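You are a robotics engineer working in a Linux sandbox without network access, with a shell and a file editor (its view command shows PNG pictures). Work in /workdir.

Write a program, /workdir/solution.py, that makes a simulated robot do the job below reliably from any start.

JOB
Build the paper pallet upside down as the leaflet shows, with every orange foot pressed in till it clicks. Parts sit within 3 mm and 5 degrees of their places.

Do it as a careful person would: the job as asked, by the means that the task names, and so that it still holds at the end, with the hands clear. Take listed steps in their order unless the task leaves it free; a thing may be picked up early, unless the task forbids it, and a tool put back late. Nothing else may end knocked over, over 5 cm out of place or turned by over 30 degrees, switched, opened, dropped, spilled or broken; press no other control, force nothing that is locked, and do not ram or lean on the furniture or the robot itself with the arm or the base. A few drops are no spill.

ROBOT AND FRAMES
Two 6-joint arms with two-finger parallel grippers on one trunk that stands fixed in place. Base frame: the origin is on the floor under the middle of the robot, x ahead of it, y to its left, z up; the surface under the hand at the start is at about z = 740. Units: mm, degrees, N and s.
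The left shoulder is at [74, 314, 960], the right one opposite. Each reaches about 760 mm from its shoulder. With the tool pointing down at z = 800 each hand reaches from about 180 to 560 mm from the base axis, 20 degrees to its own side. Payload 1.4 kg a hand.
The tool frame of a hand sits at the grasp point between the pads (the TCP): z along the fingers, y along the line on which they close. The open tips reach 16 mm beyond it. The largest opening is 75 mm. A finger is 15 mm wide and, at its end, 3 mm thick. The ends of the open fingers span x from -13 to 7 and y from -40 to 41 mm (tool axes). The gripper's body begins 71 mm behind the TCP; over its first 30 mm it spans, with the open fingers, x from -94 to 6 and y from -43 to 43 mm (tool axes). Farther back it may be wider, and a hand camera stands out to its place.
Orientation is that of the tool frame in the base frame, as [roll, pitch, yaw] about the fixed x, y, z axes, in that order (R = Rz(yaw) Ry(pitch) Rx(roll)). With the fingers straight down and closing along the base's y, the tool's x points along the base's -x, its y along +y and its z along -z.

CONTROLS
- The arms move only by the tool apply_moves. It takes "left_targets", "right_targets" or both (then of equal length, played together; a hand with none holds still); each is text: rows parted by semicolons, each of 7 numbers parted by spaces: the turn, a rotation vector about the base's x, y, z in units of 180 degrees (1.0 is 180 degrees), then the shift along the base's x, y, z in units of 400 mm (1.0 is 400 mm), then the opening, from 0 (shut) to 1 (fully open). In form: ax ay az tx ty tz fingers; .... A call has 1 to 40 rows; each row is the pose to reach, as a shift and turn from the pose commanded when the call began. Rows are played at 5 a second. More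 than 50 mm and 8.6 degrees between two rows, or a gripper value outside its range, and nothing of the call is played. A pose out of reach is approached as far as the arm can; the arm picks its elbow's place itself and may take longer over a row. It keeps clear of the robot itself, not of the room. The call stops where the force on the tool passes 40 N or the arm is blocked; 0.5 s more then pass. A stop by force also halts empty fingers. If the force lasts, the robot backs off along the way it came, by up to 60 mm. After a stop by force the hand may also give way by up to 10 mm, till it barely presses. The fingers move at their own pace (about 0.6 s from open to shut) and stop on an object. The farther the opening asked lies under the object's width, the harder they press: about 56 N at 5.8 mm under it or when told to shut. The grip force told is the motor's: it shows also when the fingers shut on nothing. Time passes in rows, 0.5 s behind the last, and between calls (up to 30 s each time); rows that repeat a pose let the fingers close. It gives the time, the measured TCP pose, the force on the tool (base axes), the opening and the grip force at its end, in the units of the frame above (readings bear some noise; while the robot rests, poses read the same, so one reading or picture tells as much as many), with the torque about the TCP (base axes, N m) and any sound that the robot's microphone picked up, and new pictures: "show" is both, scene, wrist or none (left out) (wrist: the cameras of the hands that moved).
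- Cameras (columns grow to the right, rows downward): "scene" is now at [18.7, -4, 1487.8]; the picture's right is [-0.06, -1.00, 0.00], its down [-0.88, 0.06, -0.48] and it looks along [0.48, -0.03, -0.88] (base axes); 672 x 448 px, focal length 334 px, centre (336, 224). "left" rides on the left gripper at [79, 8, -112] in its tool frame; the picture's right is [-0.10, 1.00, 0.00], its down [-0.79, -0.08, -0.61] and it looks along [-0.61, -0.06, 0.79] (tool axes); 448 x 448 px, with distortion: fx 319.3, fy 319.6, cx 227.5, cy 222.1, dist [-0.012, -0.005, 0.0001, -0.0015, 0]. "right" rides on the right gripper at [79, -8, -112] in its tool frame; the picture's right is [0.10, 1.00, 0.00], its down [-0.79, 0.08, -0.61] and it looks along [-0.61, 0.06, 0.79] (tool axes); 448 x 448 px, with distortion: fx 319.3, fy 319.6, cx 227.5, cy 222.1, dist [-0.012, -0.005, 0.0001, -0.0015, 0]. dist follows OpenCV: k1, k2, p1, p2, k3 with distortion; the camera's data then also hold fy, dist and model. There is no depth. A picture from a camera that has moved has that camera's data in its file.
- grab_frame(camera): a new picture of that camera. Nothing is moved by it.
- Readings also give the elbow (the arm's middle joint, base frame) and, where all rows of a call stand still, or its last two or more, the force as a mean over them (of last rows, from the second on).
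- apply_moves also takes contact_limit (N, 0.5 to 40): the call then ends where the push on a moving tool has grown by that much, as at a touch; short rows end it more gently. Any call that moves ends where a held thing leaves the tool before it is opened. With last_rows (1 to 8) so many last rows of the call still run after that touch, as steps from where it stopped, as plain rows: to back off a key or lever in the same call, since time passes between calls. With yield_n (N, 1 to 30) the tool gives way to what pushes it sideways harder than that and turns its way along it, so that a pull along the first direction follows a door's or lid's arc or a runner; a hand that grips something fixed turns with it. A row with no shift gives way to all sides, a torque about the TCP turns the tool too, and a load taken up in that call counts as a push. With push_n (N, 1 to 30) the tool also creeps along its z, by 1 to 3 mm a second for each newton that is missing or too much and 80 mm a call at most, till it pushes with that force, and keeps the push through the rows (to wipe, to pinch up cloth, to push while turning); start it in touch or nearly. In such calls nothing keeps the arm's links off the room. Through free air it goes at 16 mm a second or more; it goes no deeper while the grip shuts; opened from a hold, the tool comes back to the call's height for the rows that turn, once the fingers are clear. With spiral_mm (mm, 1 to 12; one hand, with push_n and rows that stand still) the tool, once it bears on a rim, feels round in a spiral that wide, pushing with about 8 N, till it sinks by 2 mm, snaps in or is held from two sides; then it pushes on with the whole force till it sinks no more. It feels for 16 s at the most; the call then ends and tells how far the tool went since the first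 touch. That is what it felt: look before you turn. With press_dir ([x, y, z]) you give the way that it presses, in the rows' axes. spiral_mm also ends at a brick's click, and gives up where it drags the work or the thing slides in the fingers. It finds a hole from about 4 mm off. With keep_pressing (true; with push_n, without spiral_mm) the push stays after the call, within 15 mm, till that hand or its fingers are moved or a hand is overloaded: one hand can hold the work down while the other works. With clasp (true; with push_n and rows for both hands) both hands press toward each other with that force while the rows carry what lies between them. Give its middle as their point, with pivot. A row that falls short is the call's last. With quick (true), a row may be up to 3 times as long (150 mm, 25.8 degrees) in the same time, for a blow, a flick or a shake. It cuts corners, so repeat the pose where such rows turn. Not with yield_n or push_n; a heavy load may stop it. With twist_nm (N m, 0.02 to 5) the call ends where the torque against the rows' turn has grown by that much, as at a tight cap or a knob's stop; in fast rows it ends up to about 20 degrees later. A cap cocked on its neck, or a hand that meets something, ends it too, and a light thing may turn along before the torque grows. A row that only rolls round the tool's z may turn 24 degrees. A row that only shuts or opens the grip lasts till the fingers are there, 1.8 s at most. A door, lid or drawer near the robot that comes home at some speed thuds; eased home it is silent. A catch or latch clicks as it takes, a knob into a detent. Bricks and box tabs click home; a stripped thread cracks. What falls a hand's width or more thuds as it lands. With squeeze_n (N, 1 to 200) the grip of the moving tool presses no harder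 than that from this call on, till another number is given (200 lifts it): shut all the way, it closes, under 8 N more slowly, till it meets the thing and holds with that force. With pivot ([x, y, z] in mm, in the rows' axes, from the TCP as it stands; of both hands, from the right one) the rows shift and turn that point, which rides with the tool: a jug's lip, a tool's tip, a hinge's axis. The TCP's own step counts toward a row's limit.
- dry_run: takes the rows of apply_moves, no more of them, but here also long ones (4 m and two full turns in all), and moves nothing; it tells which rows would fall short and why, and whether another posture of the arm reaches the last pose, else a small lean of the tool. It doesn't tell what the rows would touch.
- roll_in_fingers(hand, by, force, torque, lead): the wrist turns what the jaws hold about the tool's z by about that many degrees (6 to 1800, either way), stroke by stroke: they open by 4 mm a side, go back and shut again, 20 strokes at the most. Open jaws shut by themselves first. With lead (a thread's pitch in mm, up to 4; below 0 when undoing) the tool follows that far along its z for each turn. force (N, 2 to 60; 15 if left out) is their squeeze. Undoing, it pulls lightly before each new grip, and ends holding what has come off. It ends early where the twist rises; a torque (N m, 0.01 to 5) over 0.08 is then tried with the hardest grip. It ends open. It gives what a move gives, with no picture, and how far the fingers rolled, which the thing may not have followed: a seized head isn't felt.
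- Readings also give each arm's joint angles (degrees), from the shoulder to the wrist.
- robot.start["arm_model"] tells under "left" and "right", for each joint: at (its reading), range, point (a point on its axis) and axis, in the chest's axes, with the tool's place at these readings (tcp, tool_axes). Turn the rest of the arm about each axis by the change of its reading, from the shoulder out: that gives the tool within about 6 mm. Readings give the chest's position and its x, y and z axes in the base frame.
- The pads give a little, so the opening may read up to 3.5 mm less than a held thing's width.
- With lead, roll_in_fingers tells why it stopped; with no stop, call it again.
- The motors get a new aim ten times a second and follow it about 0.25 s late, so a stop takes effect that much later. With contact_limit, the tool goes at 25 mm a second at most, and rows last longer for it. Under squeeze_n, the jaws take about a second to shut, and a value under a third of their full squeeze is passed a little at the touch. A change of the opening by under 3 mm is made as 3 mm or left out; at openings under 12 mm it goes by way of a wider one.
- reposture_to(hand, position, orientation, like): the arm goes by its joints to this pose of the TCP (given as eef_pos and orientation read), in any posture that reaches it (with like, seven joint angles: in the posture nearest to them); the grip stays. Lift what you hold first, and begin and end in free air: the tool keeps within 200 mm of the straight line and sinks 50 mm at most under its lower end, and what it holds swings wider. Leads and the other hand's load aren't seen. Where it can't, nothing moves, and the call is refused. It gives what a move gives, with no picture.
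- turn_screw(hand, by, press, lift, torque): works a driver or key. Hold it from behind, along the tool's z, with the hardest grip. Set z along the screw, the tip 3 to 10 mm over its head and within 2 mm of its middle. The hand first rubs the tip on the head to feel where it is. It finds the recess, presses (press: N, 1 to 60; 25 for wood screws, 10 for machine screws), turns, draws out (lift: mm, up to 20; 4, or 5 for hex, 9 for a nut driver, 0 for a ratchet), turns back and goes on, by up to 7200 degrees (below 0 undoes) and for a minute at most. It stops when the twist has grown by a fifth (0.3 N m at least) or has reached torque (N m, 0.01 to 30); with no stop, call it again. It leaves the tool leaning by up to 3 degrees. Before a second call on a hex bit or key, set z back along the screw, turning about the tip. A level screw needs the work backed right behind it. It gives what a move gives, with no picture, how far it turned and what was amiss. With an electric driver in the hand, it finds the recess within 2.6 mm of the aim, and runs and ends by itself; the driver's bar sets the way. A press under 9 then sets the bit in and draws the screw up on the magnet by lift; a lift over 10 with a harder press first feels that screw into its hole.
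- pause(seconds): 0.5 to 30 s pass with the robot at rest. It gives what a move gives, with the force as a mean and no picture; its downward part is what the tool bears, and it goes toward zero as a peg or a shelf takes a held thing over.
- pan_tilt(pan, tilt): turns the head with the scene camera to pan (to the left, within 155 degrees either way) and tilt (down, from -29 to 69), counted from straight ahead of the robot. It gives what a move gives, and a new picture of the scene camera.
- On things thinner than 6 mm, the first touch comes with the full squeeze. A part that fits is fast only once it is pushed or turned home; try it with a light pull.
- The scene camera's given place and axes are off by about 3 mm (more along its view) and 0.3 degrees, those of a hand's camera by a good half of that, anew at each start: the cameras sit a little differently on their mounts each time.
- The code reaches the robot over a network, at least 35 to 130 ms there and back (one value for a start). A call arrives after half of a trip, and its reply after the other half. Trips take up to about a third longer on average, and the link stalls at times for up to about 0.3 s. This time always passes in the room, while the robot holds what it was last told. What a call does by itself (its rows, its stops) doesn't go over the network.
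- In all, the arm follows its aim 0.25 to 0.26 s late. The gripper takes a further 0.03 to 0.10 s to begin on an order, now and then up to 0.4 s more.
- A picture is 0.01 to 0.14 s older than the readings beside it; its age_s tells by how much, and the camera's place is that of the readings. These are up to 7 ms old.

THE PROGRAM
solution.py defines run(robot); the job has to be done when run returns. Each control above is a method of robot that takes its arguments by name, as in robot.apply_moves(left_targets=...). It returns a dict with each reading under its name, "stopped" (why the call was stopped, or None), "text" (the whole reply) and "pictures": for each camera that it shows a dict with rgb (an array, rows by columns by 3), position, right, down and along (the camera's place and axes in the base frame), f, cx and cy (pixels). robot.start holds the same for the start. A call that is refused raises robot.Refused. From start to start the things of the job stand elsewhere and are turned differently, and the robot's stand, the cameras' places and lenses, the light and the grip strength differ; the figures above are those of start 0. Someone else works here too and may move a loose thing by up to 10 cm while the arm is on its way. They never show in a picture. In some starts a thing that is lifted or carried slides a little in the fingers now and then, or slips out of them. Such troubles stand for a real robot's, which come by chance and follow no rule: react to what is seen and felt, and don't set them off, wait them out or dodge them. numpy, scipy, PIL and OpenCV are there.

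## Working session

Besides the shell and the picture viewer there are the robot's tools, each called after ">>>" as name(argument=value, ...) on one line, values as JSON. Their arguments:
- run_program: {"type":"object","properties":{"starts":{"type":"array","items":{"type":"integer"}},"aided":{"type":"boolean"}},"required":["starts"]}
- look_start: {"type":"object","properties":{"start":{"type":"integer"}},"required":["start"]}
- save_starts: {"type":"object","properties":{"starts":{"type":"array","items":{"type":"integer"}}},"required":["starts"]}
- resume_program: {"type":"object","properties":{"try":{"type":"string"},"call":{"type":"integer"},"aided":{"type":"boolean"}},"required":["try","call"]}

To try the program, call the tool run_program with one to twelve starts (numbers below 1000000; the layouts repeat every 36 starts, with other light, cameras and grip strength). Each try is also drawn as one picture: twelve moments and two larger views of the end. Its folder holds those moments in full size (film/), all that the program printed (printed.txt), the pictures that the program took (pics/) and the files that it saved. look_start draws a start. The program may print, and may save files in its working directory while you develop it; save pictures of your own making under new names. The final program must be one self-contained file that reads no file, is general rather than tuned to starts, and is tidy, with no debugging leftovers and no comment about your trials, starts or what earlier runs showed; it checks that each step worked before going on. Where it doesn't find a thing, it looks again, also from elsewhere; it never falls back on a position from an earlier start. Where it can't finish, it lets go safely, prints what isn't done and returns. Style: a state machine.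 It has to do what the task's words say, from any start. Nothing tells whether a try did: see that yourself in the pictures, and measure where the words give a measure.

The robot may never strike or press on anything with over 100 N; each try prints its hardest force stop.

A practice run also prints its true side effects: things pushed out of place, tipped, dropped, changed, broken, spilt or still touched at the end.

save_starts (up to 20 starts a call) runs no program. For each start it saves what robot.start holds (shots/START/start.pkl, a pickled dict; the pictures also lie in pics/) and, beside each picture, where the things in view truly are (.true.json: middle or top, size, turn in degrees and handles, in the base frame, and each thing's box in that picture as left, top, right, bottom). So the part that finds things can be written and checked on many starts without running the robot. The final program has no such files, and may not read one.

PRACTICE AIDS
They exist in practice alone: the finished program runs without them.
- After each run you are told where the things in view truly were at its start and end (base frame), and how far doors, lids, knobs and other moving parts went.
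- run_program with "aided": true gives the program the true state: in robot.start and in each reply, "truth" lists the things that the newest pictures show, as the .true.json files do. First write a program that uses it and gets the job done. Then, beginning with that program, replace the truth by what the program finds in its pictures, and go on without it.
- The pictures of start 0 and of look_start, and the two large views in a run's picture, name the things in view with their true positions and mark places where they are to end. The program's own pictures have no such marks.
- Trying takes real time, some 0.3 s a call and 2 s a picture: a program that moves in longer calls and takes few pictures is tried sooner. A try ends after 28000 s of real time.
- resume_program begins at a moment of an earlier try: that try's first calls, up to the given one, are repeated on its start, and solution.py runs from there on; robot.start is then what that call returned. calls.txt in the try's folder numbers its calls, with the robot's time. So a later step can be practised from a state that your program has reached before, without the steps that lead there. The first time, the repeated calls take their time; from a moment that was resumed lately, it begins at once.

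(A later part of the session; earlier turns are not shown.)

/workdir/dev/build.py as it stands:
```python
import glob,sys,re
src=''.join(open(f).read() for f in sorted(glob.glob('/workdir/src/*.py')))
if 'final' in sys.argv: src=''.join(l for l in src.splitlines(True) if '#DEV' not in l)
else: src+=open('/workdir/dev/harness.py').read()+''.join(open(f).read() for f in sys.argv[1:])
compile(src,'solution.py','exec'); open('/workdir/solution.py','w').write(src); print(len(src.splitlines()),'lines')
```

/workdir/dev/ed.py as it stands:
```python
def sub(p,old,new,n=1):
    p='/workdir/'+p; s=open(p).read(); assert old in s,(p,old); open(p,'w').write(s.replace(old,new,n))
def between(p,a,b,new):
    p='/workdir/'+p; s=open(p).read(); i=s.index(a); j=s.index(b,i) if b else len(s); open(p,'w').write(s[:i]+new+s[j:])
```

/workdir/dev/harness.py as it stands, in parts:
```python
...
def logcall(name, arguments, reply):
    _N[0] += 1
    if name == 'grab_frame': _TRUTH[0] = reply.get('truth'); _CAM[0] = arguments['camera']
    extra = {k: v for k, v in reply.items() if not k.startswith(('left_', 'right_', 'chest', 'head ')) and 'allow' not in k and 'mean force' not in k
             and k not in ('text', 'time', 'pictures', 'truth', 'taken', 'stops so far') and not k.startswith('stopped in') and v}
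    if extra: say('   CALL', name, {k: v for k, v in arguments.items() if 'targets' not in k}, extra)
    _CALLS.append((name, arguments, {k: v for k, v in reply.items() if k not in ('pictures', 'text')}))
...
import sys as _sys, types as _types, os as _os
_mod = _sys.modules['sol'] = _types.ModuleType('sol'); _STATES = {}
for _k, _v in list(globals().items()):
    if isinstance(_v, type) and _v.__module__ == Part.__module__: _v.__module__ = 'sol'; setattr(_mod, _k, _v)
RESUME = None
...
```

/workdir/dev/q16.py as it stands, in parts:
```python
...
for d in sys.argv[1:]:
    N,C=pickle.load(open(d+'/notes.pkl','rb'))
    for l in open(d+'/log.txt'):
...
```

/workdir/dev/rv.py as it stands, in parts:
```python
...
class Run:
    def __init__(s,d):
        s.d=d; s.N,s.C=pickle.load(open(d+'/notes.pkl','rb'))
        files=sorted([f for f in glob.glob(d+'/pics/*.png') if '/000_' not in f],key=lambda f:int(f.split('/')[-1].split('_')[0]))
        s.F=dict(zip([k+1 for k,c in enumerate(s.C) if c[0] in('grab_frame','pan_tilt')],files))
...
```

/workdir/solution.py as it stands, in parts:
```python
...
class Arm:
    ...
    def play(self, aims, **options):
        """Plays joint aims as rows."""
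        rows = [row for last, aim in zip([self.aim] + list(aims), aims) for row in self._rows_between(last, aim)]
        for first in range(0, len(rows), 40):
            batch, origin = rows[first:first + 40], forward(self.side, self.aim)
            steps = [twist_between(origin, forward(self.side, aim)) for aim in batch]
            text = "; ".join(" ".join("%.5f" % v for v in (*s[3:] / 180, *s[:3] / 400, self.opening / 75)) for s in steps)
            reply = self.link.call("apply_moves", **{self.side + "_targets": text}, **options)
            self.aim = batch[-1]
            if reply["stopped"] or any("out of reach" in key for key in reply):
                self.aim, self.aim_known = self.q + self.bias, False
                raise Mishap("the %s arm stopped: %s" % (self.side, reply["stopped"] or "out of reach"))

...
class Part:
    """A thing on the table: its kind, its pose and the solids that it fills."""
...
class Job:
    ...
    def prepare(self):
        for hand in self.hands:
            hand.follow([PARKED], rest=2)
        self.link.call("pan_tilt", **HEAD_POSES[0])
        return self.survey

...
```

>>> run_program(starts=[3,5,7,10,11,13,16,17,19,20,21,22], aided=true)

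```text
start 3: the program ran to its end; ended at 18 s after 6 calls; force stops 0; side effects: none; picture: runs/022_start3/film.png
truly, at the start (base frame, mm): pallet deck middle [443.0, 127.0, 750.0], turned -94.0 degrees; pallet core middle [315.0, 396.0, 770.0], turned 161.0 degrees; pallet core middle [318.0, 526.0, 770.0], turned -128.0 degrees; pallet core middle [526.0, 554.0, 770.0], turned 146.0 degrees; pallet core middle [408.0, 672.0, 770.0], turned 113.0 degrees; pallet core middle [570.0, 676.0, 770.0], turned -161.0 degrees; pallet core middle [428.0, 434.0, 770.0], turned 5.0 degrees; pallet runner middle [467.0, -142.0, 748.0], turned -90.0 degrees; pallet runner middle [508.0, -239.0, 748.0], turned -89.0 degrees; pallet runner middle [583.0, -360.0, 748.0], turned 84.0 degrees; pallet foot middle [537.0, 396.0, 761.0], turned 10.0 degrees; pallet foot middle [536.0, 468.0, 781.0], turned -90.0 degrees; pallet foot middle [701.0, 404.0, 761.0], turned -94.0 degrees; pallet foot middle [402.0, 548.0, 761.0], turned 149.0 degrees; pallet foot middle [681.0, 558.0, 761.0], turned 42.0 degrees; pallet foot middle [608.0, 474.0, 781.0], turned -110.0 degrees
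truly, at the end (base frame, mm): pallet deck middle [443.0, 127.0, 750.0], turned -94.0 degrees; pallet core middle [315.0, 396.0, 770.0], turned 161.0 degrees; pallet core middle [318.0, 526.0, 770.0], turned -128.0 degrees; pallet core middle [526.0, 554.0, 770.0], turned 146.0 degrees; pallet core middle [408.0, 672.0, 770.0], turned 113.0 degrees; pallet core middle [570.0, 676.0, 770.0], turned -161.0 degrees; pallet core middle [428.0, 434.0, 770.0], turned 5.0 degrees; pallet runner middle [467.0, -142.0, 748.0], turned -90.0 degrees; pallet runner middle [583.0, -360.0, 748.0], turned 84.0 degrees; pallet foot middle [537.0, 396.0, 761.0], turned 10.0 degrees; pallet foot middle [536.0, 468.0, 781.0], turned -90.0 degrees; pallet foot middle [701.0, 404.0, 761.0], turned -94.0 degrees; pallet foot middle [402.0, 548.0, 761.0], turned 149.0 degrees; pallet foot middle [681.0, 558.0, 761.0], turned 42.0 degrees; pallet foot middle [608.0, 474.0, 781.0], turned -110.0 degrees; pallet leaflet middle [769.0, 95.0, 873.0], turned -99.0 degrees
^^^
  File "solution.py", line 2235, in run
    Job(robot).run()
    ~~~~~~~~~~~~~~^^
  File "solution.py", line 2051, in run
    state = state()
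  File "solution.py", line 2100, in calibrate
    hand.look()
    ~~~~~~~~~^^
  File "solution.py", line 1756, in look
    say("   look" + "" * plausible + " IMPLAUSIBLE" * (not plausible), " ".join("%s%d/%d" % (p.kind[0], m, s) for p, m, s in zip(fit.parts, fit.matched, fit.shown) if s), twist_between(self.tool, view.camera @ inverse(mount)))  #DEV
                    ~~~^~~~~~~~~~~
TypeError: can't multiply sequence by non-int of type 'numpy.bool'

calls 6 robot s 18.3 real s 12 cpu 4

start 5: the program ran to its end; ended at 15 s after 6 calls; force stops 0; side effects: none; picture: runs/022_start5/film.png
truly, at the start (base frame, mm): pallet deck middle [363.0, -90.0, 750.0], turned -88.0 degrees; pallet core middle [309.0, 296.0, 770.0], turned -168.0 degrees; pallet core middle [211.0, 273.0, 770.0], turned -22.0 degrees; pallet core middle [481.0, 168.0, 770.0], turned 169.0 degrees; pallet core middle [237.0, 203.0, 770.0], turned 94.0 degrees; pallet core middle [383.0, 201.0, 770.0], turned -2.0 degrees; pallet core middle [243.0, 352.0, 770.0], turned 85.0 degrees; pallet runner middle [401.0, -346.0, 748.0], turned -87.0 degrees; pallet runner middle [382.0, -449.0, 748.0], turned -88.0 degrees; pallet foot middle [571.0, 43.0, 761.0], turned -172.0 degrees; pallet foot middle [544.0, 313.0, 761.0], turned -8.0 degrees; pallet foot middle [444.0, 302.0, 761.0], turned 59.0 degrees; pallet foot middle [546.0, 208.0, 761.0], turned 159.0 degrees; pallet foot middle [359.0, 467.0, 761.0], turned 103.0 degrees; pallet foot middle [487.0, 417.0, 761.0], turned -20.0 degrees
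truly, at the end (base frame, mm): pallet deck middle [363.0, -90.0, 750.0], turned -88.0 degrees; pallet core middle [309.0, 296.0, 770.0], turned -168.0 degrees; pallet core middle [211.0, 273.0, 770.0], turned -22.0 degrees; pallet core middle [481.0, 168.0, 770.0], turned 169.0 degrees; pallet core middle [237.0, 203.0, 770.0], turned 94.0 degrees; pallet core middle [383.0, 201.0, 770.0], turned -2.0 degrees; pallet core middle [243.0, 352.0, 770.0], turned 85.0 degrees; pallet runner middle [401.0, -346.0, 748.0], turned -87.0 degrees; pallet runner middle [382.0, -449.0, 748.0], turned -88.0 degrees; pallet runner middle [480.0, -574.0, 748.0], turned 100.0 degrees; pallet foot middle [571.0, 43.0, 761.0], turned -172.0 degrees; pallet foot middle [544.0, 313.0, 761.0], turned -8.0 degrees; pallet foot middle [444.0, 302.0, 761.0], turned 59.0 degrees; pallet foot middle [546.0, 208.0, 761.0], turned 159.0 degrees; pallet foot middle [359.0, 467.0, 761.0], turned 103.0 degrees; pallet foot middle [487.0, 417.0, 761.0], turned -20.0 degrees
^^^
  File "solution.py", line 2235, in run
    Job(robot).run()
    ~~~~~~~~~~~~~~^^
  File "solution.py", line 2051, in run
    state = state()
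  File "solution.py", line 2100, in calibrate
    hand.look()
    ~~~~~~~~~^^
  File "solution.py", line 1756, in look
    say("   look" + "" * plausible + " IMPLAUSIBLE" * (not plausible), " ".join("%s%d/%d" % (p.kind[0], m, s) for p, m, s in zip(fit.parts, fit.matched, fit.shown) if s), twist_between(self.tool, view.camera @ inverse(mount)))  #DEV
                    ~~~^~~~~~~~~~~
TypeError: can't multiply sequence by non-int of type 'numpy.bool'

calls 6 robot s 15.1 real s 9 cpu 3

start 7: the program ran to its end; ended at 16 s after 6 calls; force stops 0; side effects: none; picture: runs/022_start7/film.png
truly, at the start (base frame, mm): pallet deck middle [434.0, -90.0, 750.0], turned -88.0 degrees; pallet core middle [310.0, 292.0, 770.0], turned -27.0 degrees; pallet core middle [389.0, 330.0, 770.0], turned -112.0 degrees; pallet core middle [326.0, 440.0, 770.0], turned -24.0 degrees; pallet core middle [444.0, 156.0, 770.0], turned 97.0 degrees; pallet core middle [434.0, 254.0, 770.0], turned -80.0 degrees; pallet core middle [326.0, 162.0, 770.0], turned -158.0 degrees; pallet runner middle [471.0, -347.0, 748.0], turned -87.0 degrees; pallet runner middle [502.0, -434.0, 748.0], turned -89.0 degrees; pallet foot middle [648.0, 198.0, 761.0], turned -85.0 degrees; pallet foot middle [530.0, 280.0, 781.0], turned -98.0 degrees; pallet foot middle [438.0, 441.0, 761.0], turned -126.0 degrees; pallet foot middle [559.0, 196.0, 761.0], turned 45.0 degrees; pallet foot middle [536.0, 399.0, 761.0], turned -82.0 degrees
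truly, at the end (base frame, mm): pallet deck middle [434.0, -90.0, 750.0], turned -88.0 degrees; pallet core middle [310.0, 292.0, 770.0], turned -27.0 degrees; pallet core middle [389.0, 330.0, 770.0], turned -112.0 degrees; pallet core middle [326.0, 440.0, 770.0], turned -24.0 degrees; pallet core middle [444.0, 156.0, 770.0], turned 97.0 degrees; pallet core middle [434.0, 254.0, 770.0], turned -80.0 degrees; pallet core middle [326.0, 162.0, 770.0], turned -158.0 degrees; pallet runner middle [471.0, -347.0, 748.0], turned -87.0 degrees; pallet runner middle [502.0, -434.0, 748.0], turned -89.0 degrees; pallet runner middle [449.0, -536.0, 748.0], turned -94.0 degrees; pallet foot middle [648.0, 198.0, 761.0], turned -85.0 degrees; pallet foot middle [530.0, 280.0, 781.0], turned -98.0 degrees; pallet foot middle [438.0, 441.0, 761.0], turned -126.0 degrees; pallet foot middle [559.0, 196.0, 761.0], turned 45.0 degrees; pallet foot middle [536.0, 399.0, 761.0], turned -82.0 degrees; pallet foot middle [660.0, 421.0, 761.0], turned 115.0 degrees
^^^
  File "solution.py", line 2235, in run
    Job(robot).run()
    ~~~~~~~~~~~~~~^^
  File "solution.py", line 2051, in run
    state = state()
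  File "solution.py", line 2100, in calibrate
    hand.look()
    ~~~~~~~~~^^
  File "solution.py", line 1756, in look
    say("   look" + "" * plausible + " IMPLAUSIBLE" * (not plausible), " ".join("%s%d/%d" % (p.kind[0], m, s) for p, m, s in zip(fit.parts, fit.matched, fit.shown) if s), twist_between(self.tool, view.camera @ inverse(mount)))  #DEV
                    ~~~^~~~~~~~~~~
TypeError: can't multiply sequence by non-int of type 'numpy.bool'

calls 6 robot s 16.3 real s 12 cpu 4

start 10: the program ran to its end; ended at 16 s after 6 calls; force stops 0; side effects: none; picture: runs/022_start10/film.png
truly, at the start (base frame, mm): pallet deck middle [504.0, 17.0, 750.0], turned -90.0 degrees; pallet core middle [577.0, 345.0, 770.0], turned -130.0 degrees; pallet core middle [303.0, 178.0, 770.0], turned -177.0 degrees; pallet core middle [349.0, 444.0, 770.0], turned -23.0 degrees; pallet core middle [362.0, 356.0, 770.0], turned 12.0 degrees; pallet core middle [784.0, 305.0, 770.0], turned -1.0 degrees; pallet core middle [351.0, 539.0, 770.0], turned 95.0 degrees; pallet runner middle [475.0, -241.0, 748.0], turned -86.0 degrees; pallet runner middle [517.0, -341.0, 748.0], turned -91.0 degrees; pallet foot middle [565.0, 432.0, 761.0], turned 123.0 degrees; pallet foot middle [438.0, 489.0, 761.0], turned -124.0 degrees; pallet foot middle [723.0, 503.0, 761.0], turned 44.0 degrees; pallet foot middle [638.0, 279.0, 761.0], turned 70.0 degrees; pallet foot middle [546.0, 561.0, 761.0], turned 126.0 degrees; pallet foot middle [465.0, 325.0, 761.0], turned -178.0 degrees
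truly, at the end (base frame, mm): pallet deck middle [504.0, 17.0, 750.0], turned -90.0 degrees; pallet core middle [577.0, 345.0, 770.0], turned -130.0 degrees; pallet core middle [303.0, 178.0, 770.0], turned -177.0 degrees; pallet core middle [349.0, 444.0, 770.0], turned -23.0 degrees; pallet core middle [362.0, 356.0, 770.0], turned 12.0 degrees; pallet core middle [784.0, 305.0, 770.0], turned -1.0 degrees; pallet core middle [351.0, 539.0, 770.0], turned 95.0 degrees; pallet runner middle [475.0, -241.0, 748.0], turned -86.0 degrees; pallet runner middle [436.0, -437.0, 748.0], turned -94.0 degrees; pallet foot middle [565.0, 432.0, 761.0], turned 123.0 degrees; pallet foot middle [438.0, 489.0, 761.0], turned -124.0 degrees; pallet foot middle [723.0, 503.0, 761.0], turned 44.0 degrees; pallet foot middle [638.0, 279.0, 761.0], turned 70.0 degrees; pallet foot middle [546.0, 561.0, 761.0], turned 126.0 degrees; pallet foot middle [465.0, 325.0, 761.0], turned -178.0 degrees; pallet leaflet middle [838.0, 1.0, 873.0], turned -83.0 degrees
^^^
  File "solution.py", line 2235, in run
    Job(robot).run()
    ~~~~~~~~~~~~~~^^
  File "solution.py", line 2051, in run
    state = state()
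  File "solution.py", line 2100, in calibrate
    hand.look()
    ~~~~~~~~~^^
  File "solution.py", line 1756, in look
    say("   look" + "" * plausible + " IMPLAUSIBLE" * (not plausible), " ".join("%s%d/%d" % (p.kind[0], m, s) for p, m, s in zip(fit.parts, fit.matched, fit.shown) if s), twist_between(self.tool, view.camera @ inverse(mount)))  #DEV
                    ~~~^~~~~~~~~~~
TypeError: can't multiply sequence by non-int of type 'numpy.bool'

calls 6 robot s 15.9 real s 8 cpu 2

start 11: the program ran to its end; ended at 15 s after 6 calls; force stops 0; side effects: none; picture: runs/022_start11/film.png
truly, at the start (base frame, mm): pallet deck middle [408.0, -40.0, 750.0], turned -88.0 degrees; pallet core middle [331.0, 402.0, 770.0], turned -96.0 degrees; pallet core middle [495.0, 264.0, 770.0], turned 115.0 degrees; pallet core middle [302.0, 474.0, 770.0], turned 49.0 degrees; pallet core middle [348.0, 213.0, 770.0], turned -41.0 degrees; pallet core middle [261.0, 367.0, 770.0], turned -125.0 degrees; pallet core middle [276.0, 280.0, 770.0], turned -91.0 degrees; pallet runner middle [431.0, -299.0, 748.0], turned -88.0 degrees; pallet runner middle [418.0, -384.0, 748.0], turned -90.0 degrees; pallet runner middle [391.0, -541.0, 748.0], turned 116.0 degrees; pallet foot middle [376.0, 294.0, 761.0], turned -170.0 degrees; pallet foot middle [548.0, 483.0, 761.0], turned 38.0 degrees; pallet foot middle [427.0, 431.0, 761.0], turned -107.0 degrees; pallet foot middle [580.0, 243.0, 761.0], turned -9.0 degrees; pallet foot middle [563.0, 373.0, 761.0], turned 46.0 degrees; pallet foot middle [641.0, 385.0, 761.0], turned -116.0 degrees
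truly, at the end (base frame, mm): pallet deck middle [408.0, -40.0, 750.0], turned -88.0 degrees; pallet core middle [331.0, 402.0, 770.0], turned -96.0 degrees; pallet core middle [495.0, 264.0, 770.0], turned 115.0 degrees; pallet core middle [302.0, 474.0, 770.0], turned 49.0 degrees; pallet core middle [348.0, 213.0, 770.0], turned -41.0 degrees; pallet core middle [261.0, 367.0, 770.0], turned -125.0 degrees; pallet core middle [276.0, 280.0, 770.0], turned -91.0 degrees; pallet runner middle [431.0, -299.0, 748.0], turned -88.0 degrees; pallet runner middle [418.0, -384.0, 748.0], turned -90.0 degrees; pallet runner middle [391.0, -541.0, 748.0], turned 116.0 degrees; pallet foot middle [376.0, 294.0, 761.0], turned -170.0 degrees; pallet foot middle [548.0, 483.0, 761.0], turned 38.0 degrees; pallet foot middle [427.0, 431.0, 761.0], turned -107.0 degrees; pallet foot middle [580.0, 243.0, 761.0], turned -9.0 degrees; pallet foot middle [563.0, 373.0, 761.0], turned 46.0 degrees; pallet foot middle [641.0, 385.0, 761.0], turned -116.0 degrees
^^^
  File "solution.py", line 2235, in run
    Job(robot).run()
    ~~~~~~~~~~~~~~^^
  File "solution.py", line 2051, in run
    state = state()
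  File "solution.py", line 2100, in calibrate
    hand.look()
    ~~~~~~~~~^^
  File "solution.py", line 1756, in look
    say("   look" + "" * plausible + " IMPLAUSIBLE" * (not plausible), " ".join("%s%d/%d" % (p.kind[0], m, s) for p, m, s in zip(fit.parts, fit.matched, fit.shown) if s), twist_between(self.tool, view.camera @ inverse(mount)))  #DEV
                    ~~~^~~~~~~~~~~
TypeError: can't multiply sequence by non-int of type 'numpy.bool'

calls 6 robot s 15.4 real s 10 cpu 3

start 13: the program ran to its end; ended at 15 s after 6 calls; force stops 0; side effects: none; picture: runs/022_start13/film.png
truly, at the start (base frame, mm): pallet deck middle [475.0, -30.0, 750.0], turned -90.0 degrees; pallet core middle [397.0, 411.0, 770.0], turned -84.0 degrees; pallet core middle [755.0, 394.0, 770.0], turned -30.0 degrees; pallet core middle [282.0, 151.0, 770.0], turned -4.0 degrees; pallet core middle [343.0, 221.0, 770.0], turned 71.0 degrees; pallet core middle [396.0, 322.0, 770.0], turned -137.0 degrees; pallet runner middle [493.0, -299.0, 748.0], turned -90.0 degrees; pallet runner middle [457.0, -401.0, 748.0], turned -89.0 degrees; pallet runner middle [513.0, -487.0, 748.0], turned 88.0 degrees; pallet foot middle [499.0, 225.0, 761.0], turned -38.0 degrees; pallet foot middle [511.0, 411.0, 761.0], turned 55.0 degrees; pallet foot middle [467.0, 473.0, 761.0], turned -111.0 degrees; pallet foot middle [691.0, 218.0, 761.0], turned -8.0 degrees; pallet foot middle [671.0, 308.0, 761.0], turned 102.0 degrees; pallet foot middle [550.0, 345.0, 761.0], turned 68.0 degrees
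truly, at the end (base frame, mm): pallet deck middle [475.0, -30.0, 750.0], turned -90.0 degrees; pallet core middle [397.0, 411.0, 770.0], turned -84.0 degrees; pallet core middle [755.0, 394.0, 770.0], turned -30.0 degrees; pallet core middle [282.0, 151.0, 770.0], turned -4.0 degrees; pallet core middle [343.0, 221.0, 770.0], turned 71.0 degrees; pallet core middle [396.0, 322.0, 770.0], turned -137.0 degrees; pallet core middle [655.0, 517.0, 770.0], turned -82.0 degrees; pallet runner middle [493.0, -299.0, 748.0], turned -90.0 degrees; pallet runner middle [457.0, -401.0, 748.0], turned -89.0 degrees; pallet foot middle [499.0, 225.0, 761.0], turned -38.0 degrees; pallet foot middle [511.0, 411.0, 761.0], turned 55.0 degrees; pallet foot middle [467.0, 473.0, 761.0], turned -111.0 degrees; pallet foot middle [691.0, 218.0, 761.0], turned -8.0 degrees; pallet foot middle [671.0, 308.0, 761.0], turned 102.0 degrees; pallet foot middle [550.0, 345.0, 761.0], turned 68.0 degrees
^^^
  File "solution.py", line 2235, in run
    Job(robot).run()
    ~~~~~~~~~~~~~~^^
  File "solution.py", line 2051, in run
    state = state()
  File "solution.py", line 2100, in calibrate
    hand.look()
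    ~~~~~~~~~^^
  File "solution.py", line 1756, in look
    say("   look" + "" * plausible + " IMPLAUSIBLE" * (not plausible), " ".join("%s%d/%d" % (p.kind[0], m, s) for p, m, s in zip(fit.parts, fit.matched, fit.shown) if s), twist_between(self.tool, view.camera @ inverse(mount)))  #DEV
                    ~~~^~~~~~~~~~~
TypeError: can't multiply sequence by non-int of type 'numpy.bool'

calls 6 robot s 14.8 real s 8 cpu 2

start 16: the program ran to its end; ended at 16 s after 6 calls; force stops 0; side effects: none; picture: runs/022_start16/film.png
truly, at the start (base frame, mm): pallet deck middle [491.0, 19.0, 750.0], turned -84.0 degrees; pallet core middle [355.0, 293.0, 770.0], turned 102.0 degrees; pallet core middle [543.0, 387.0, 770.0], turned 87.0 degrees; pallet core middle [366.0, 409.0, 770.0], turned -22.0 degrees; pallet core middle [284.0, 452.0, 770.0], turned 79.0 degrees; pallet core middle [270.0, 232.0, 770.0], turned -63.0 degrees; pallet core middle [280.0, 374.0, 770.0], turned -87.0 degrees; pallet runner middle [425.0, -242.0, 748.0], turned -90.0 degrees; pallet runner middle [425.0, -323.0, 748.0], turned -87.0 degrees; pallet runner middle [539.0, -425.0, 748.0], turned -95.0 degrees; pallet foot middle [450.0, 309.0, 761.0], turned 113.0 degrees; pallet foot middle [437.0, 420.0, 781.0], turned -84.0 degrees; pallet foot middle [730.0, 336.0, 761.0], turned -92.0 degrees; pallet foot middle [449.0, 532.0, 761.0], turned 69.0 degrees; pallet foot middle [624.0, 330.0, 761.0], turned -140.0 degrees
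truly, at the end (base frame, mm): pallet deck middle [491.0, 19.0, 750.0], turned -84.0 degrees; pallet core middle [355.0, 293.0, 770.0], turned 102.0 degrees; pallet core middle [543.0, 387.0, 770.0], turned 87.0 degrees; pallet core middle [366.0, 409.0, 770.0], turned -22.0 degrees; pallet core middle [284.0, 452.0, 770.0], turned 79.0 degrees; pallet core middle [270.0, 232.0, 770.0], turned -63.0 degrees; pallet core middle [280.0, 374.0, 770.0], turned -87.0 degrees; pallet runner middle [425.0, -242.0, 748.0], turned -90.0 degrees; pallet runner middle [539.0, -425.0, 748.0], turned -95.0 degrees; pallet foot middle [550.0, 485.0, 761.0], turned -124.0 degrees; pallet foot middle [450.0, 309.0, 761.0], turned 113.0 degrees; pallet foot middle [437.0, 420.0, 781.0], turned -84.0 degrees; pallet foot middle [730.0, 336.0, 761.0], turned -92.0 degrees; pallet foot middle [449.0, 532.0, 761.0], turned 69.0 degrees; pallet foot middle [624.0, 330.0, 761.0], turned -140.0 degrees; pallet leaflet middle [788.0, 50.0, 873.0], turned -91.0 degrees
^^^
  File "solution.py", line 2235, in run
    Job(robot).run()
    ~~~~~~~~~~~~~~^^
  File "solution.py", line 2051, in run
    state = state()
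  File "solution.py", line 2100, in calibrate
    hand.look()
    ~~~~~~~~~^^
  File "solution.py", line 1756, in look
    say("   look" + "" * plausible + " IMPLAUSIBLE" * (not plausible), " ".join("%s%d/%d" % (p.kind[0], m, s) for p, m, s in zip(fit.parts, fit.matched, fit.shown) if s), twist_between(self.tool, view.camera @ inverse(mount)))  #DEV
                    ~~~^~~~~~~~~~~
TypeError: can't multiply sequence by non-int of type 'numpy.bool'

calls 6 robot s 16.2 real s 10 cpu 3

start 17: the program ran to its end; ended at 16 s after 6 calls; force stops 0; side effects: none; picture: runs/022_start17/film.png
truly, at the start (base frame, mm): pallet deck middle [447.0, 53.0, 750.0], turned -5.0 degrees; pallet core middle [469.0, 335.0, 770.0], turned -90.0 degrees; pallet core middle [223.0, 294.0, 770.0], turned -98.0 degrees; pallet core middle [298.0, 533.0, 770.0], turned -16.0 degrees; pallet core middle [391.0, 292.0, 770.0], turned -111.0 degrees; pallet core middle [521.0, 409.0, 770.0], turned 9.0 degrees; pallet core middle [306.0, 307.0, 770.0], turned -62.0 degrees; pallet runner middle [466.0, -168.0, 748.0], turned -92.0 degrees; pallet runner middle [472.0, -332.0, 748.0], turned -81.0 degrees; pallet foot middle [337.0, 415.0, 761.0], turned 94.0 degrees; pallet foot middle [634.0, 323.0, 761.0], turned 158.0 degrees; pallet foot middle [424.0, 551.0, 761.0], turned -75.0 degrees; pallet foot middle [648.0, 454.0, 761.0], turned -123.0 degrees; pallet foot middle [579.0, 322.0, 761.0], turned -8.0 degrees; pallet foot middle [499.0, 482.0, 761.0], turned 164.0 degrees
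truly, at the end (base frame, mm): pallet deck middle [447.0, 53.0, 750.0], turned -5.0 degrees; pallet core middle [469.0, 335.0, 770.0], turned -90.0 degrees; pallet core middle [223.0, 294.0, 770.0], turned -98.0 degrees; pallet core middle [298.0, 533.0, 770.0], turned -16.0 degrees; pallet core middle [391.0, 292.0, 770.0], turned -111.0 degrees; pallet core middle [521.0, 409.0, 770.0], turned 9.0 degrees; pallet core middle [306.0, 307.0, 770.0], turned -62.0 degrees; pallet runner middle [466.0, -168.0, 748.0], turned -92.0 degrees; pallet runner middle [472.0, -332.0, 748.0], turned -81.0 degrees; pallet foot middle [337.0, 415.0, 761.0], turned 94.0 degrees; pallet foot middle [634.0, 323.0, 761.0], turned 158.0 degrees; pallet foot middle [424.0, 551.0, 761.0], turned -75.0 degrees; pallet foot middle [648.0, 454.0, 761.0], turned -123.0 degrees; pallet foot middle [579.0, 322.0, 761.0], turned -8.0 degrees; pallet foot middle [499.0, 482.0, 761.0], turned 164.0 degrees
^^^
  File "solution.py", line 2235, in run
    Job(robot).run()
    ~~~~~~~~~~~~~~^^
  File "solution.py", line 2051, in run
    state = state()
  File "solution.py", line 2100, in calibrate
    hand.look()
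    ~~~~~~~~~^^
  File "solution.py", line 1756, in look
    say("   look" + "" * plausible + " IMPLAUSIBLE" * (not plausible), " ".join("%s%d/%d" % (p.kind[0], m, s) for p, m, s in zip(fit.parts, fit.matched, fit.shown) if s), twist_between(self.tool, view.camera @ inverse(mount)))  #DEV
                    ~~~^~~~~~~~~~~
TypeError: can't multiply sequence by non-int of type 'numpy.bool'

calls 6 robot s 16.1 real s 8 cpu 3

start 19: the program ran to its end; ended at 15 s after 6 calls; force stops 0; side effects: none; picture: runs/022_start19/film.png
truly, at the start (base frame, mm): pallet deck middle [473.0, -93.0, 750.0], turned -88.0 degrees; pallet core middle [555.0, 369.0, 770.0], turned 76.0 degrees; pallet core middle [355.0, 301.0, 770.0], turned 178.0 degrees; pallet core middle [275.0, 352.0, 770.0], turned 118.0 degrees; pallet core middle [345.0, 426.0, 770.0], turned 82.0 degrees; pallet core middle [671.0, 66.0, 770.0], turned -179.0 degrees; pallet core middle [332.0, 185.0, 770.0], turned 101.0 degrees; pallet runner middle [441.0, -347.0, 748.0], turned -90.0 degrees; pallet runner middle [542.0, -434.0, 748.0], turned -88.0 degrees; pallet foot middle [427.0, 200.0, 761.0], turned -21.0 degrees; pallet foot middle [626.0, 286.0, 761.0], turned 61.0 degrees; pallet foot middle [655.0, 453.0, 761.0], turned -172.0 degrees; pallet foot middle [579.0, 172.0, 781.0], turned -107.0 degrees; pallet foot middle [762.0, 357.0, 761.0], turned 155.0 degrees; pallet foot middle [446.0, 327.0, 761.0], turned -54.0 degrees
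truly, at the end (base frame, mm): pallet deck middle [473.0, -93.0, 750.0], turned -88.0 degrees; pallet core middle [555.0, 369.0, 770.0], turned 76.0 degrees; pallet core middle [355.0, 301.0, 770.0], turned 178.0 degrees; pallet core middle [275.0, 352.0, 770.0], turned 118.0 degrees; pallet core middle [345.0, 426.0, 770.0], turned 82.0 degrees; pallet core middle [671.0, 66.0, 770.0], turned -179.0 degrees; pallet core middle [332.0, 185.0, 770.0], turned 101.0 degrees; pallet runner middle [441.0, -347.0, 748.0], turned -90.0 degrees; pallet runner middle [542.0, -434.0, 748.0], turned -88.0 degrees; pallet runner middle [550.0, -527.0, 748.0], turned -93.0 degrees; pallet foot middle [427.0, 200.0, 761.0], turned -21.0 degrees; pallet foot middle [626.0, 286.0, 761.0], turned 61.0 degrees; pallet foot middle [655.0, 453.0, 761.0], turned -172.0 degrees; pallet foot middle [579.0, 172.0, 781.0], turned -107.0 degrees; pallet foot middle [762.0, 357.0, 761.0], turned 155.0 degrees; pallet foot middle [446.0, 327.0, 761.0], turned -54.0 degrees
^^^
  File "solution.py", line 2235, in run
    Job(robot).run()
    ~~~~~~~~~~~~~~^^
  File "solution.py", line 2051, in run
    state = state()
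  File "solution.py", line 2100, in calibrate
    hand.look()
    ~~~~~~~~~^^
  File "solution.py", line 1756, in look
    say("   look" + "" * plausible + " IMPLAUSIBLE" * (not plausible), " ".join("%s%d/%d" % (p.kind[0], m, s) for p, m, s in zip(fit.parts, fit.matched, fit.shown) if s), twist_between(self.tool, view.camera @ inverse(mount)))  #DEV
                    ~~~^~~~~~~~~~~
TypeError: can't multiply sequence by non-int of type 'numpy.bool'

calls 6 robot s 15.2 real s 10 cpu 3

start 20: the program ran to its end; ended at 15 s after 6 calls; force stops 0; side effects: none; picture: runs/022_start20/film.png
truly, at the start (base frame, mm): pallet deck middle [333.0, -87.0, 750.0], turned -88.0 degrees; pallet core middle [210.0, 242.0, 770.0], turned 25.0 degrees; pallet core middle [224.0, 317.0, 770.0], turned -86.0 degrees; pallet core middle [547.0, 329.0, 770.0], turned -131.0 degrees; pallet core middle [370.0, 466.0, 770.0], turned -48.0 degrees; pallet core middle [298.0, 299.0, 770.0], turned 28.0 degrees; pallet core middle [278.0, 472.0, 770.0], turned -110.0 degrees; pallet runner middle [348.0, -345.0, 748.0], turned -92.0 degrees; pallet runner middle [358.0, -433.0, 748.0], turned -94.0 degrees; pallet runner middle [359.0, -569.0, 748.0], turned -92.0 degrees; pallet foot middle [295.0, 221.0, 761.0], turned 150.0 degrees; pallet foot middle [424.0, 299.0, 761.0], turned -6.0 degrees; pallet foot middle [443.0, 394.0, 761.0], turned 118.0 degrees; pallet foot middle [494.0, 228.0, 761.0], turned -103.0 degrees; pallet foot middle [567.0, 133.0, 761.0], turned 88.0 degrees; pallet foot middle [666.0, 378.0, 761.0], turned 1.0 degrees
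truly, at the end (base frame, mm): pallet deck middle [333.0, -87.0, 750.0], turned -88.0 degrees; pallet core middle [210.0, 242.0, 770.0], turned 25.0 degrees; pallet core middle [224.0, 317.0, 770.0], turned -86.0 degrees; pallet core middle [547.0, 329.0, 770.0], turned -131.0 degrees; pallet core middle [370.0, 466.0, 770.0], turned -48.0 degrees; pallet core middle [298.0, 299.0, 770.0], turned 28.0 degrees; pallet core middle [278.0, 472.0, 770.0], turned -110.0 degrees; pallet runner middle [348.0, -345.0, 748.0], turned -92.0 degrees; pallet runner middle [358.0, -433.0, 748.0], turned -94.0 degrees; pallet runner middle [359.0, -569.0, 748.0], turned -92.0 degrees; pallet foot middle [295.0, 221.0, 761.0], turned 150.0 degrees; pallet foot middle [424.0, 299.0, 761.0], turned -6.0 degrees; pallet foot middle [443.0, 394.0, 761.0], turned 118.0 degrees; pallet foot middle [494.0, 228.0, 761.0], turned -103.0 degrees; pallet foot middle [567.0, 133.0, 761.0], turned 88.0 degrees; pallet foot middle [666.0, 378.0, 761.0], turned 1.0 degrees
^^^
  File "solution.py", line 2235, in run
    Job(robot).run()
    ~~~~~~~~~~~~~~^^
  File "solution.py", line 2051, in run
    state = state()
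  File "solution.py", line 2100, in calibrate
    hand.look()
    ~~~~~~~~~^^
  File "solution.py", line 1756, in look
    say("   look" + "" * plausible + " IMPLAUSIBLE" * (not plausible), " ".join("%s%d/%d" % (p.kind[0], m, s) for p, m, s in zip(fit.parts, fit.matched, fit.shown) if s), twist_between(self.tool, view.camera @ inverse(mount)))  #DEV
                    ~~~^~~~~~~~~~~
TypeError: can't multiply sequence by non-int of type 'numpy.bool'

calls 6 robot s 14.7 real s 10 cpu 3

start 21: the program ran to its end; ended at 15 s after 6 calls; force stops 0; side effects: none; picture: runs/022_start21/film.png
truly, at the start (base frame, mm): pallet deck middle [366.0, -92.0, 750.0], turned -88.0 degrees; pallet core middle [212.0, 180.0, 770.0], turned 68.0 degrees; pallet core middle [371.0, 273.0, 770.0], turned 60.0 degrees; pallet core middle [460.0, 230.0, 770.0], turned -14.0 degrees; pallet core middle [326.0, 197.0, 770.0], turned -34.0 degrees; pallet core middle [555.0, 445.0, 770.0], turned -101.0 degrees; pallet core middle [633.0, 370.0, 770.0], turned 31.0 degrees; pallet runner middle [376.0, -352.0, 748.0], turned -90.0 degrees; pallet runner middle [375.0, -431.0, 748.0], turned -90.0 degrees; pallet runner middle [362.0, -542.0, 748.0], turned 75.0 degrees; pallet foot middle [364.0, 438.0, 761.0], turned -129.0 degrees; pallet foot middle [595.0, 276.0, 761.0], turned 71.0 degrees; pallet foot middle [595.0, 174.0, 761.0], turned 30.0 degrees; pallet foot middle [593.0, 85.0, 761.0], turned 25.0 degrees; pallet foot middle [474.0, 341.0, 761.0], turned 100.0 degrees; pallet foot middle [226.0, 483.0, 761.0], turned 101.0 degrees
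truly, at the end (base frame, mm): pallet deck middle [366.0, -92.0, 750.0], turned -88.0 degrees; pallet core middle [212.0, 180.0, 770.0], turned 68.0 degrees; pallet core middle [371.0, 273.0, 770.0], turned 60.0 degrees; pallet core middle [460.0, 230.0, 770.0], turned -14.0 degrees; pallet core middle [326.0, 197.0, 770.0], turned -34.0 degrees; pallet core middle [555.0, 445.0, 770.0], turned -101.0 degrees; pallet core middle [633.0, 370.0, 770.0], turned 31.0 degrees; pallet runner middle [376.0, -352.0, 748.0], turned -90.0 degrees; pallet runner middle [375.0, -431.0, 748.0], turned -90.0 degrees; pallet runner middle [362.0, -542.0, 748.0], turned 75.0 degrees; pallet foot middle [364.0, 438.0, 761.0], turned -129.0 degrees; pallet foot middle [595.0, 276.0, 761.0], turned 71.0 degrees; pallet foot middle [595.0, 174.0, 761.0], turned 30.0 degrees; pallet foot middle [593.0, 85.0, 761.0], turned 25.0 degrees; pallet foot middle [474.0, 341.0, 761.0], turned 100.0 degrees; pallet foot middle [226.0, 483.0, 761.0], turned 101.0 degrees
^^^
  File "solution.py", line 2235, in run
    Job(robot).run()
    ~~~~~~~~~~~~~~^^
  File "solution.py", line 2051, in run
    state = state()
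  File "solution.py", line 2100, in calibrate
    hand.look()
    ~~~~~~~~~^^
  File "solution.py", line 1756, in look
    say("   look" + "" * plausible + " IMPLAUSIBLE" * (not plausible), " ".join("%s%d/%d" % (p.kind[0], m, s) for p, m, s in zip(fit.parts, fit.matched, fit.shown) if s), twist_between(self.tool, view.camera @ inverse(mount)))  #DEV
                    ~~~^~~~~~~~~~~
TypeError: can't multiply sequence by non-int of type 'numpy.bool'

calls 6 robot s 14.7 real s 9 cpu 3

start 22: the program ran to its end; ended at 15 s after 6 calls; force stops 0; side effects: none; picture: runs/022_start22/film.png
truly, at the start (base frame, mm): pallet deck middle [390.0, -22.0, 750.0], turned -91.0 degrees; pallet core middle [333.0, 395.0, 770.0], turned -74.0 degrees; pallet core middle [379.0, 233.0, 770.0], turned -82.0 degrees; pallet core middle [292.0, 322.0, 770.0], turned 179.0 degrees; pallet core middle [413.0, 504.0, 770.0], turned -103.0 degrees; pallet core middle [358.0, 303.0, 770.0], turned 2.0 degrees; pallet core middle [579.0, 474.0, 770.0], turned 115.0 degrees; pallet runner middle [392.0, -295.0, 748.0], turned -89.0 degrees; pallet runner middle [425.0, -381.0, 748.0], turned -90.0 degrees; pallet runner middle [395.0, -547.0, 748.0], turned 52.0 degrees; pallet foot middle [627.0, 237.0, 761.0], turned -1.0 degrees; pallet foot middle [581.0, 333.0, 761.0], turned 29.0 degrees; pallet foot middle [526.0, 252.0, 761.0], turned 104.0 degrees; pallet foot middle [458.0, 267.0, 761.0], turned 97.0 degrees; pallet foot middle [431.0, 441.0, 761.0], turned 98.0 degrees; pallet foot middle [290.0, 517.0, 761.0], turned 125.0 degrees
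truly, at the end (base frame, mm): pallet deck middle [390.0, -22.0, 750.0], turned -91.0 degrees; pallet core middle [333.0, 395.0, 770.0], turned -74.0 degrees; pallet core middle [379.0, 233.0, 770.0], turned -82.0 degrees; pallet core middle [292.0, 322.0, 770.0], turned 179.0 degrees; pallet core middle [413.0, 504.0, 770.0], turned -103.0 degrees; pallet core middle [358.0, 303.0, 770.0], turned 2.0 degrees; pallet core middle [579.0, 474.0, 770.0], turned 115.0 degrees; pallet runner middle [392.0, -295.0, 748.0], turned -89.0 degrees; pallet runner middle [425.0, -381.0, 748.0], turned -90.0 degrees; pallet runner middle [395.0, -547.0, 748.0], turned 52.0 degrees; pallet foot middle [627.0, 237.0, 761.0], turned -1.0 degrees; pallet foot middle [581.0, 333.0, 761.0], turned 29.0 degrees; pallet foot middle [526.0, 252.0, 761.0], turned 104.0 degrees; pallet foot middle [458.0, 267.0, 761.0], turned 97.0 degrees; pallet foot middle [431.0, 441.0, 761.0], turned 98.0 degrees; pallet foot middle [290.0, 517.0, 761.0], turned 125.0 degrees
^^^
  File "solution.py", line 2235, in run
    Job(robot).run()
    ~~~~~~~~~~~~~~^^
  File "solution.py", line 2051, in run
    state = state()
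  File "solution.py", line 2100, in calibrate
    hand.look()
    ~~~~~~~~~^^
  File "solution.py", line 1756, in look
    say("   look" + "" * plausible + " IMPLAUSIBLE" * (not plausible), " ".join("%s%d/%d" % (p.kind[0], m, s) for p, m, s in zip(fit.parts, fit.matched, fit.shown) if s), twist_between(self.tool, view.camera @ inverse(mount)))  #DEV
                    ~~~^~~~~~~~~~~
TypeError: can't multiply sequence by non-int of type 'numpy.bool'

calls 6 robot s 14.5 real s 9 cpu 2
```

```bash
cd /workdir && rm -rf runs/022_* && python - <<'E'
exec(open('dev/ed.py').read())
sub('src/i_hand.py','''"   look" + "" * plausible + " IMPLAUSIBLE" * (not plausible)''','''"   look" + " IMPLAUSIBLE" * (not plausible)''')
E
python dev/build.py; python -m pyflakes solution.py 2>&1 | head
```

```text
2302 lines
python3.13: No module named pyflakes
```

>>> run_program(starts=[3], aided=true)

```text
start 3: the program ran to its end; ended at 48 s after 18 calls; force stops 0; side effects: none; picture: runs/023_start3/film.png
truly, at the start (base frame, mm): pallet deck middle [443.0, 127.0, 750.0], turned -94.0 degrees; pallet core middle [315.0, 396.0, 770.0], turned 161.0 degrees; pallet core middle [318.0, 526.0, 770.0], turned -128.0 degrees; pallet core middle [526.0, 554.0, 770.0], turned 146.0 degrees; pallet core middle [408.0, 672.0, 770.0], turned 113.0 degrees; pallet core middle [570.0, 676.0, 770.0], turned -161.0 degrees; pallet core middle [428.0, 434.0, 770.0], turned 5.0 degrees; pallet runner middle [467.0, -142.0, 748.0], turned -90.0 degrees; pallet runner middle [508.0, -239.0, 748.0], turned -89.0 degrees; pallet runner middle [583.0, -360.0, 748.0], turned 84.0 degrees; pallet foot middle [537.0, 396.0, 761.0], turned 10.0 degrees; pallet foot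 middle [536.0, 468.0, 781.0], turned -90.0 degrees; pallet foot middle [701.0, 404.0, 761.0], turned -94.0 degrees; pallet foot middle [402.0, 548.0, 761.0], turned 149.0 degrees; pallet foot middle [681.0, 558.0, 761.0], turned 42.0 degrees; pallet foot middle [608.0, 474.0, 781.0], turned -110.0 degrees
truly, at the end (base frame, mm): pallet deck middle [443.0, 127.0, 750.0], turned -94.0 degrees; pallet core middle [315.0, 396.0, 770.0], turned 161.0 degrees; pallet core middle [318.0, 526.0, 770.0], turned -128.0 degrees; pallet core middle [526.0, 554.0, 770.0], turned 146.0 degrees; pallet core middle [408.0, 672.0, 770.0], turned 113.0 degrees; pallet core middle [570.0, 676.0, 770.0], turned -161.0 degrees; pallet core middle [428.0, 434.0, 770.0], turned 5.0 degrees; pallet runner middle [467.0, -142.0, 748.0], turned -90.0 degrees; pallet runner middle [508.0, -239.0, 748.0], turned -89.0 degrees; pallet runner middle [583.0, -360.0, 748.0], turned 84.0 degrees; pallet foot middle [537.0, 396.0, 761.0], turned 10.0 degrees; pallet foot middle [536.0, 468.0, 781.0], turned -90.0 degrees; pallet foot middle [701.0, 404.0, 761.0], turned -94.0 degrees; pallet foot middle [402.0, 548.0, 761.0], turned 149.0 degrees; pallet foot middle [681.0, 558.0, 761.0], turned 42.0 degrees; pallet foot middle [608.0, 474.0, 781.0], turned -110.0 degrees
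st recent call last):
  File "solution.py", line 2299, in run
    try: (resumed if RESUME else _run)(robot)
         ~~~~~~~~~~~~~~~~~~~~~~~~~~~~~^^^^^^^
  File "solution.py", line 2235, in run
    Job(robot).run()
    ~~~~~~~~~~~~~~^^
  File "solution.py", line 2049, in run
    checkpoint(self, state)  #DEV
    ~~~~~~~~~~^^^^^^^^^^^^^
  File "solution.py", line 2282, in checkpoint
    _STATES[_N[0]] = _pickle.dumps((state.__name__, job))
                     ~~~~~~~~~~~~~^^^^^^^^^^^^^^^^^^^^^^^
_pickle.PicklingError: Can't pickle <class '<run_path>.Job'>: import of module '<run_path>' failed

calls 18 robot s 48.4 real s 19 cpu 4
```

```bash
cd /workdir && rm -rf runs/023_* && python - <<'E'
exec(open('dev/ed.py').read())
sub('dev/harness.py',"_STATES = {}\n","_STATES = {}; _own = Part.__module__\n")
sub('dev/harness.py',"_v.__module__ == Part.__module__","_v.__module__ == _own")
E
python dev/build.py; cat > dev/smoke.py <<'E'
# replays recorded replies, whatever is asked: finds plain coding slips
import runpy,pickle,sys,os,glob,json,cv2
d=os.path.abspath(sys.argv[1]); N,C=pickle.load(open(d+'/notes.pkl','rb'))
files=sorted([f for f in glob.glob(d+'/pics/*.png') if '/000_' not in f],key=lambda f:int(f.split('/')[-1].split('_')[0]))
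F=dict(zip([k for k,c in enumerate(C) if c[0] in('grab_frame','pan_tilt')],files))
class Done(BaseException): pass
class Robot:
    class Refused(Exception): pass
    start=pickle.load(open('/workdir/shots/%d/start.pkl'%(int(d.split('start')[-1])%36),'rb')); n=0
    def __getattr__(s,name):
        def call(**a):
            if s.n>=min(len(C),int(sys.argv[2])): raise Done()
            k=s.n
            while k<len(C) and (C[k][0]!=name or C[k][1].get('camera')!=a.get('camera')): k+=1
            if k>s.n+6: k=max(j for j in range(s.n) if C[j][0]==name.replace('pause','apply_moves') and C[j][1].get('camera')==a.get('camera'))
            else: s.n=k+1
            r=dict(C[k][2]); r.setdefault('stopped',None)
            if name=='grab_frame': p=json.load(open(F[k][:-3]+'json')); p['rgb']=cv2.imread(F[k])[:,:,::-1]; r['pictures']={a['camera']:p}
            return r
        return call
os.makedirs('/tmp/smoke',exist_ok=True); os.chdir('/tmp/smoke')
try: runpy.run_path('/workdir/solution.py')['run'](Robot())
except Done: print('replayed')
E
python dev/smoke.py runs/021_start9 140; tail -5 /tmp/smoke/log.txt | cut -c1-200; grep -c == /tmp/smoke/log.txt
```

```text
2302 lines
Trouble: a core is not where it was let go
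Trouble: a core is not where it was
Trouble: a core is not where it was
Trouble: a core is not where it was
calls 132 robot s 274.3 real s 16 cpu 19
replayed
131 found core [687.1 190.9 762. ] [-0.8  0.6  0. ] 0.57
131    world [375.0, -30.0, 750.0] -90.0 [-1.9  1.6] missing [0, 0, 0] bad [('core', [685.0, 261.0, 770.0], ([486.0, 130.0, 780.0], 0)), ('core', [687.0, 191.0, 762.0], ([486.0, 130.0, 780.0], 0))]
131 == plan
131 PLAN core left [208.1 254.5 770. ] -> [ 263.3 -188.5  780. ] slot a16 l24 s0 k0 1.0
131 == sight
42
```

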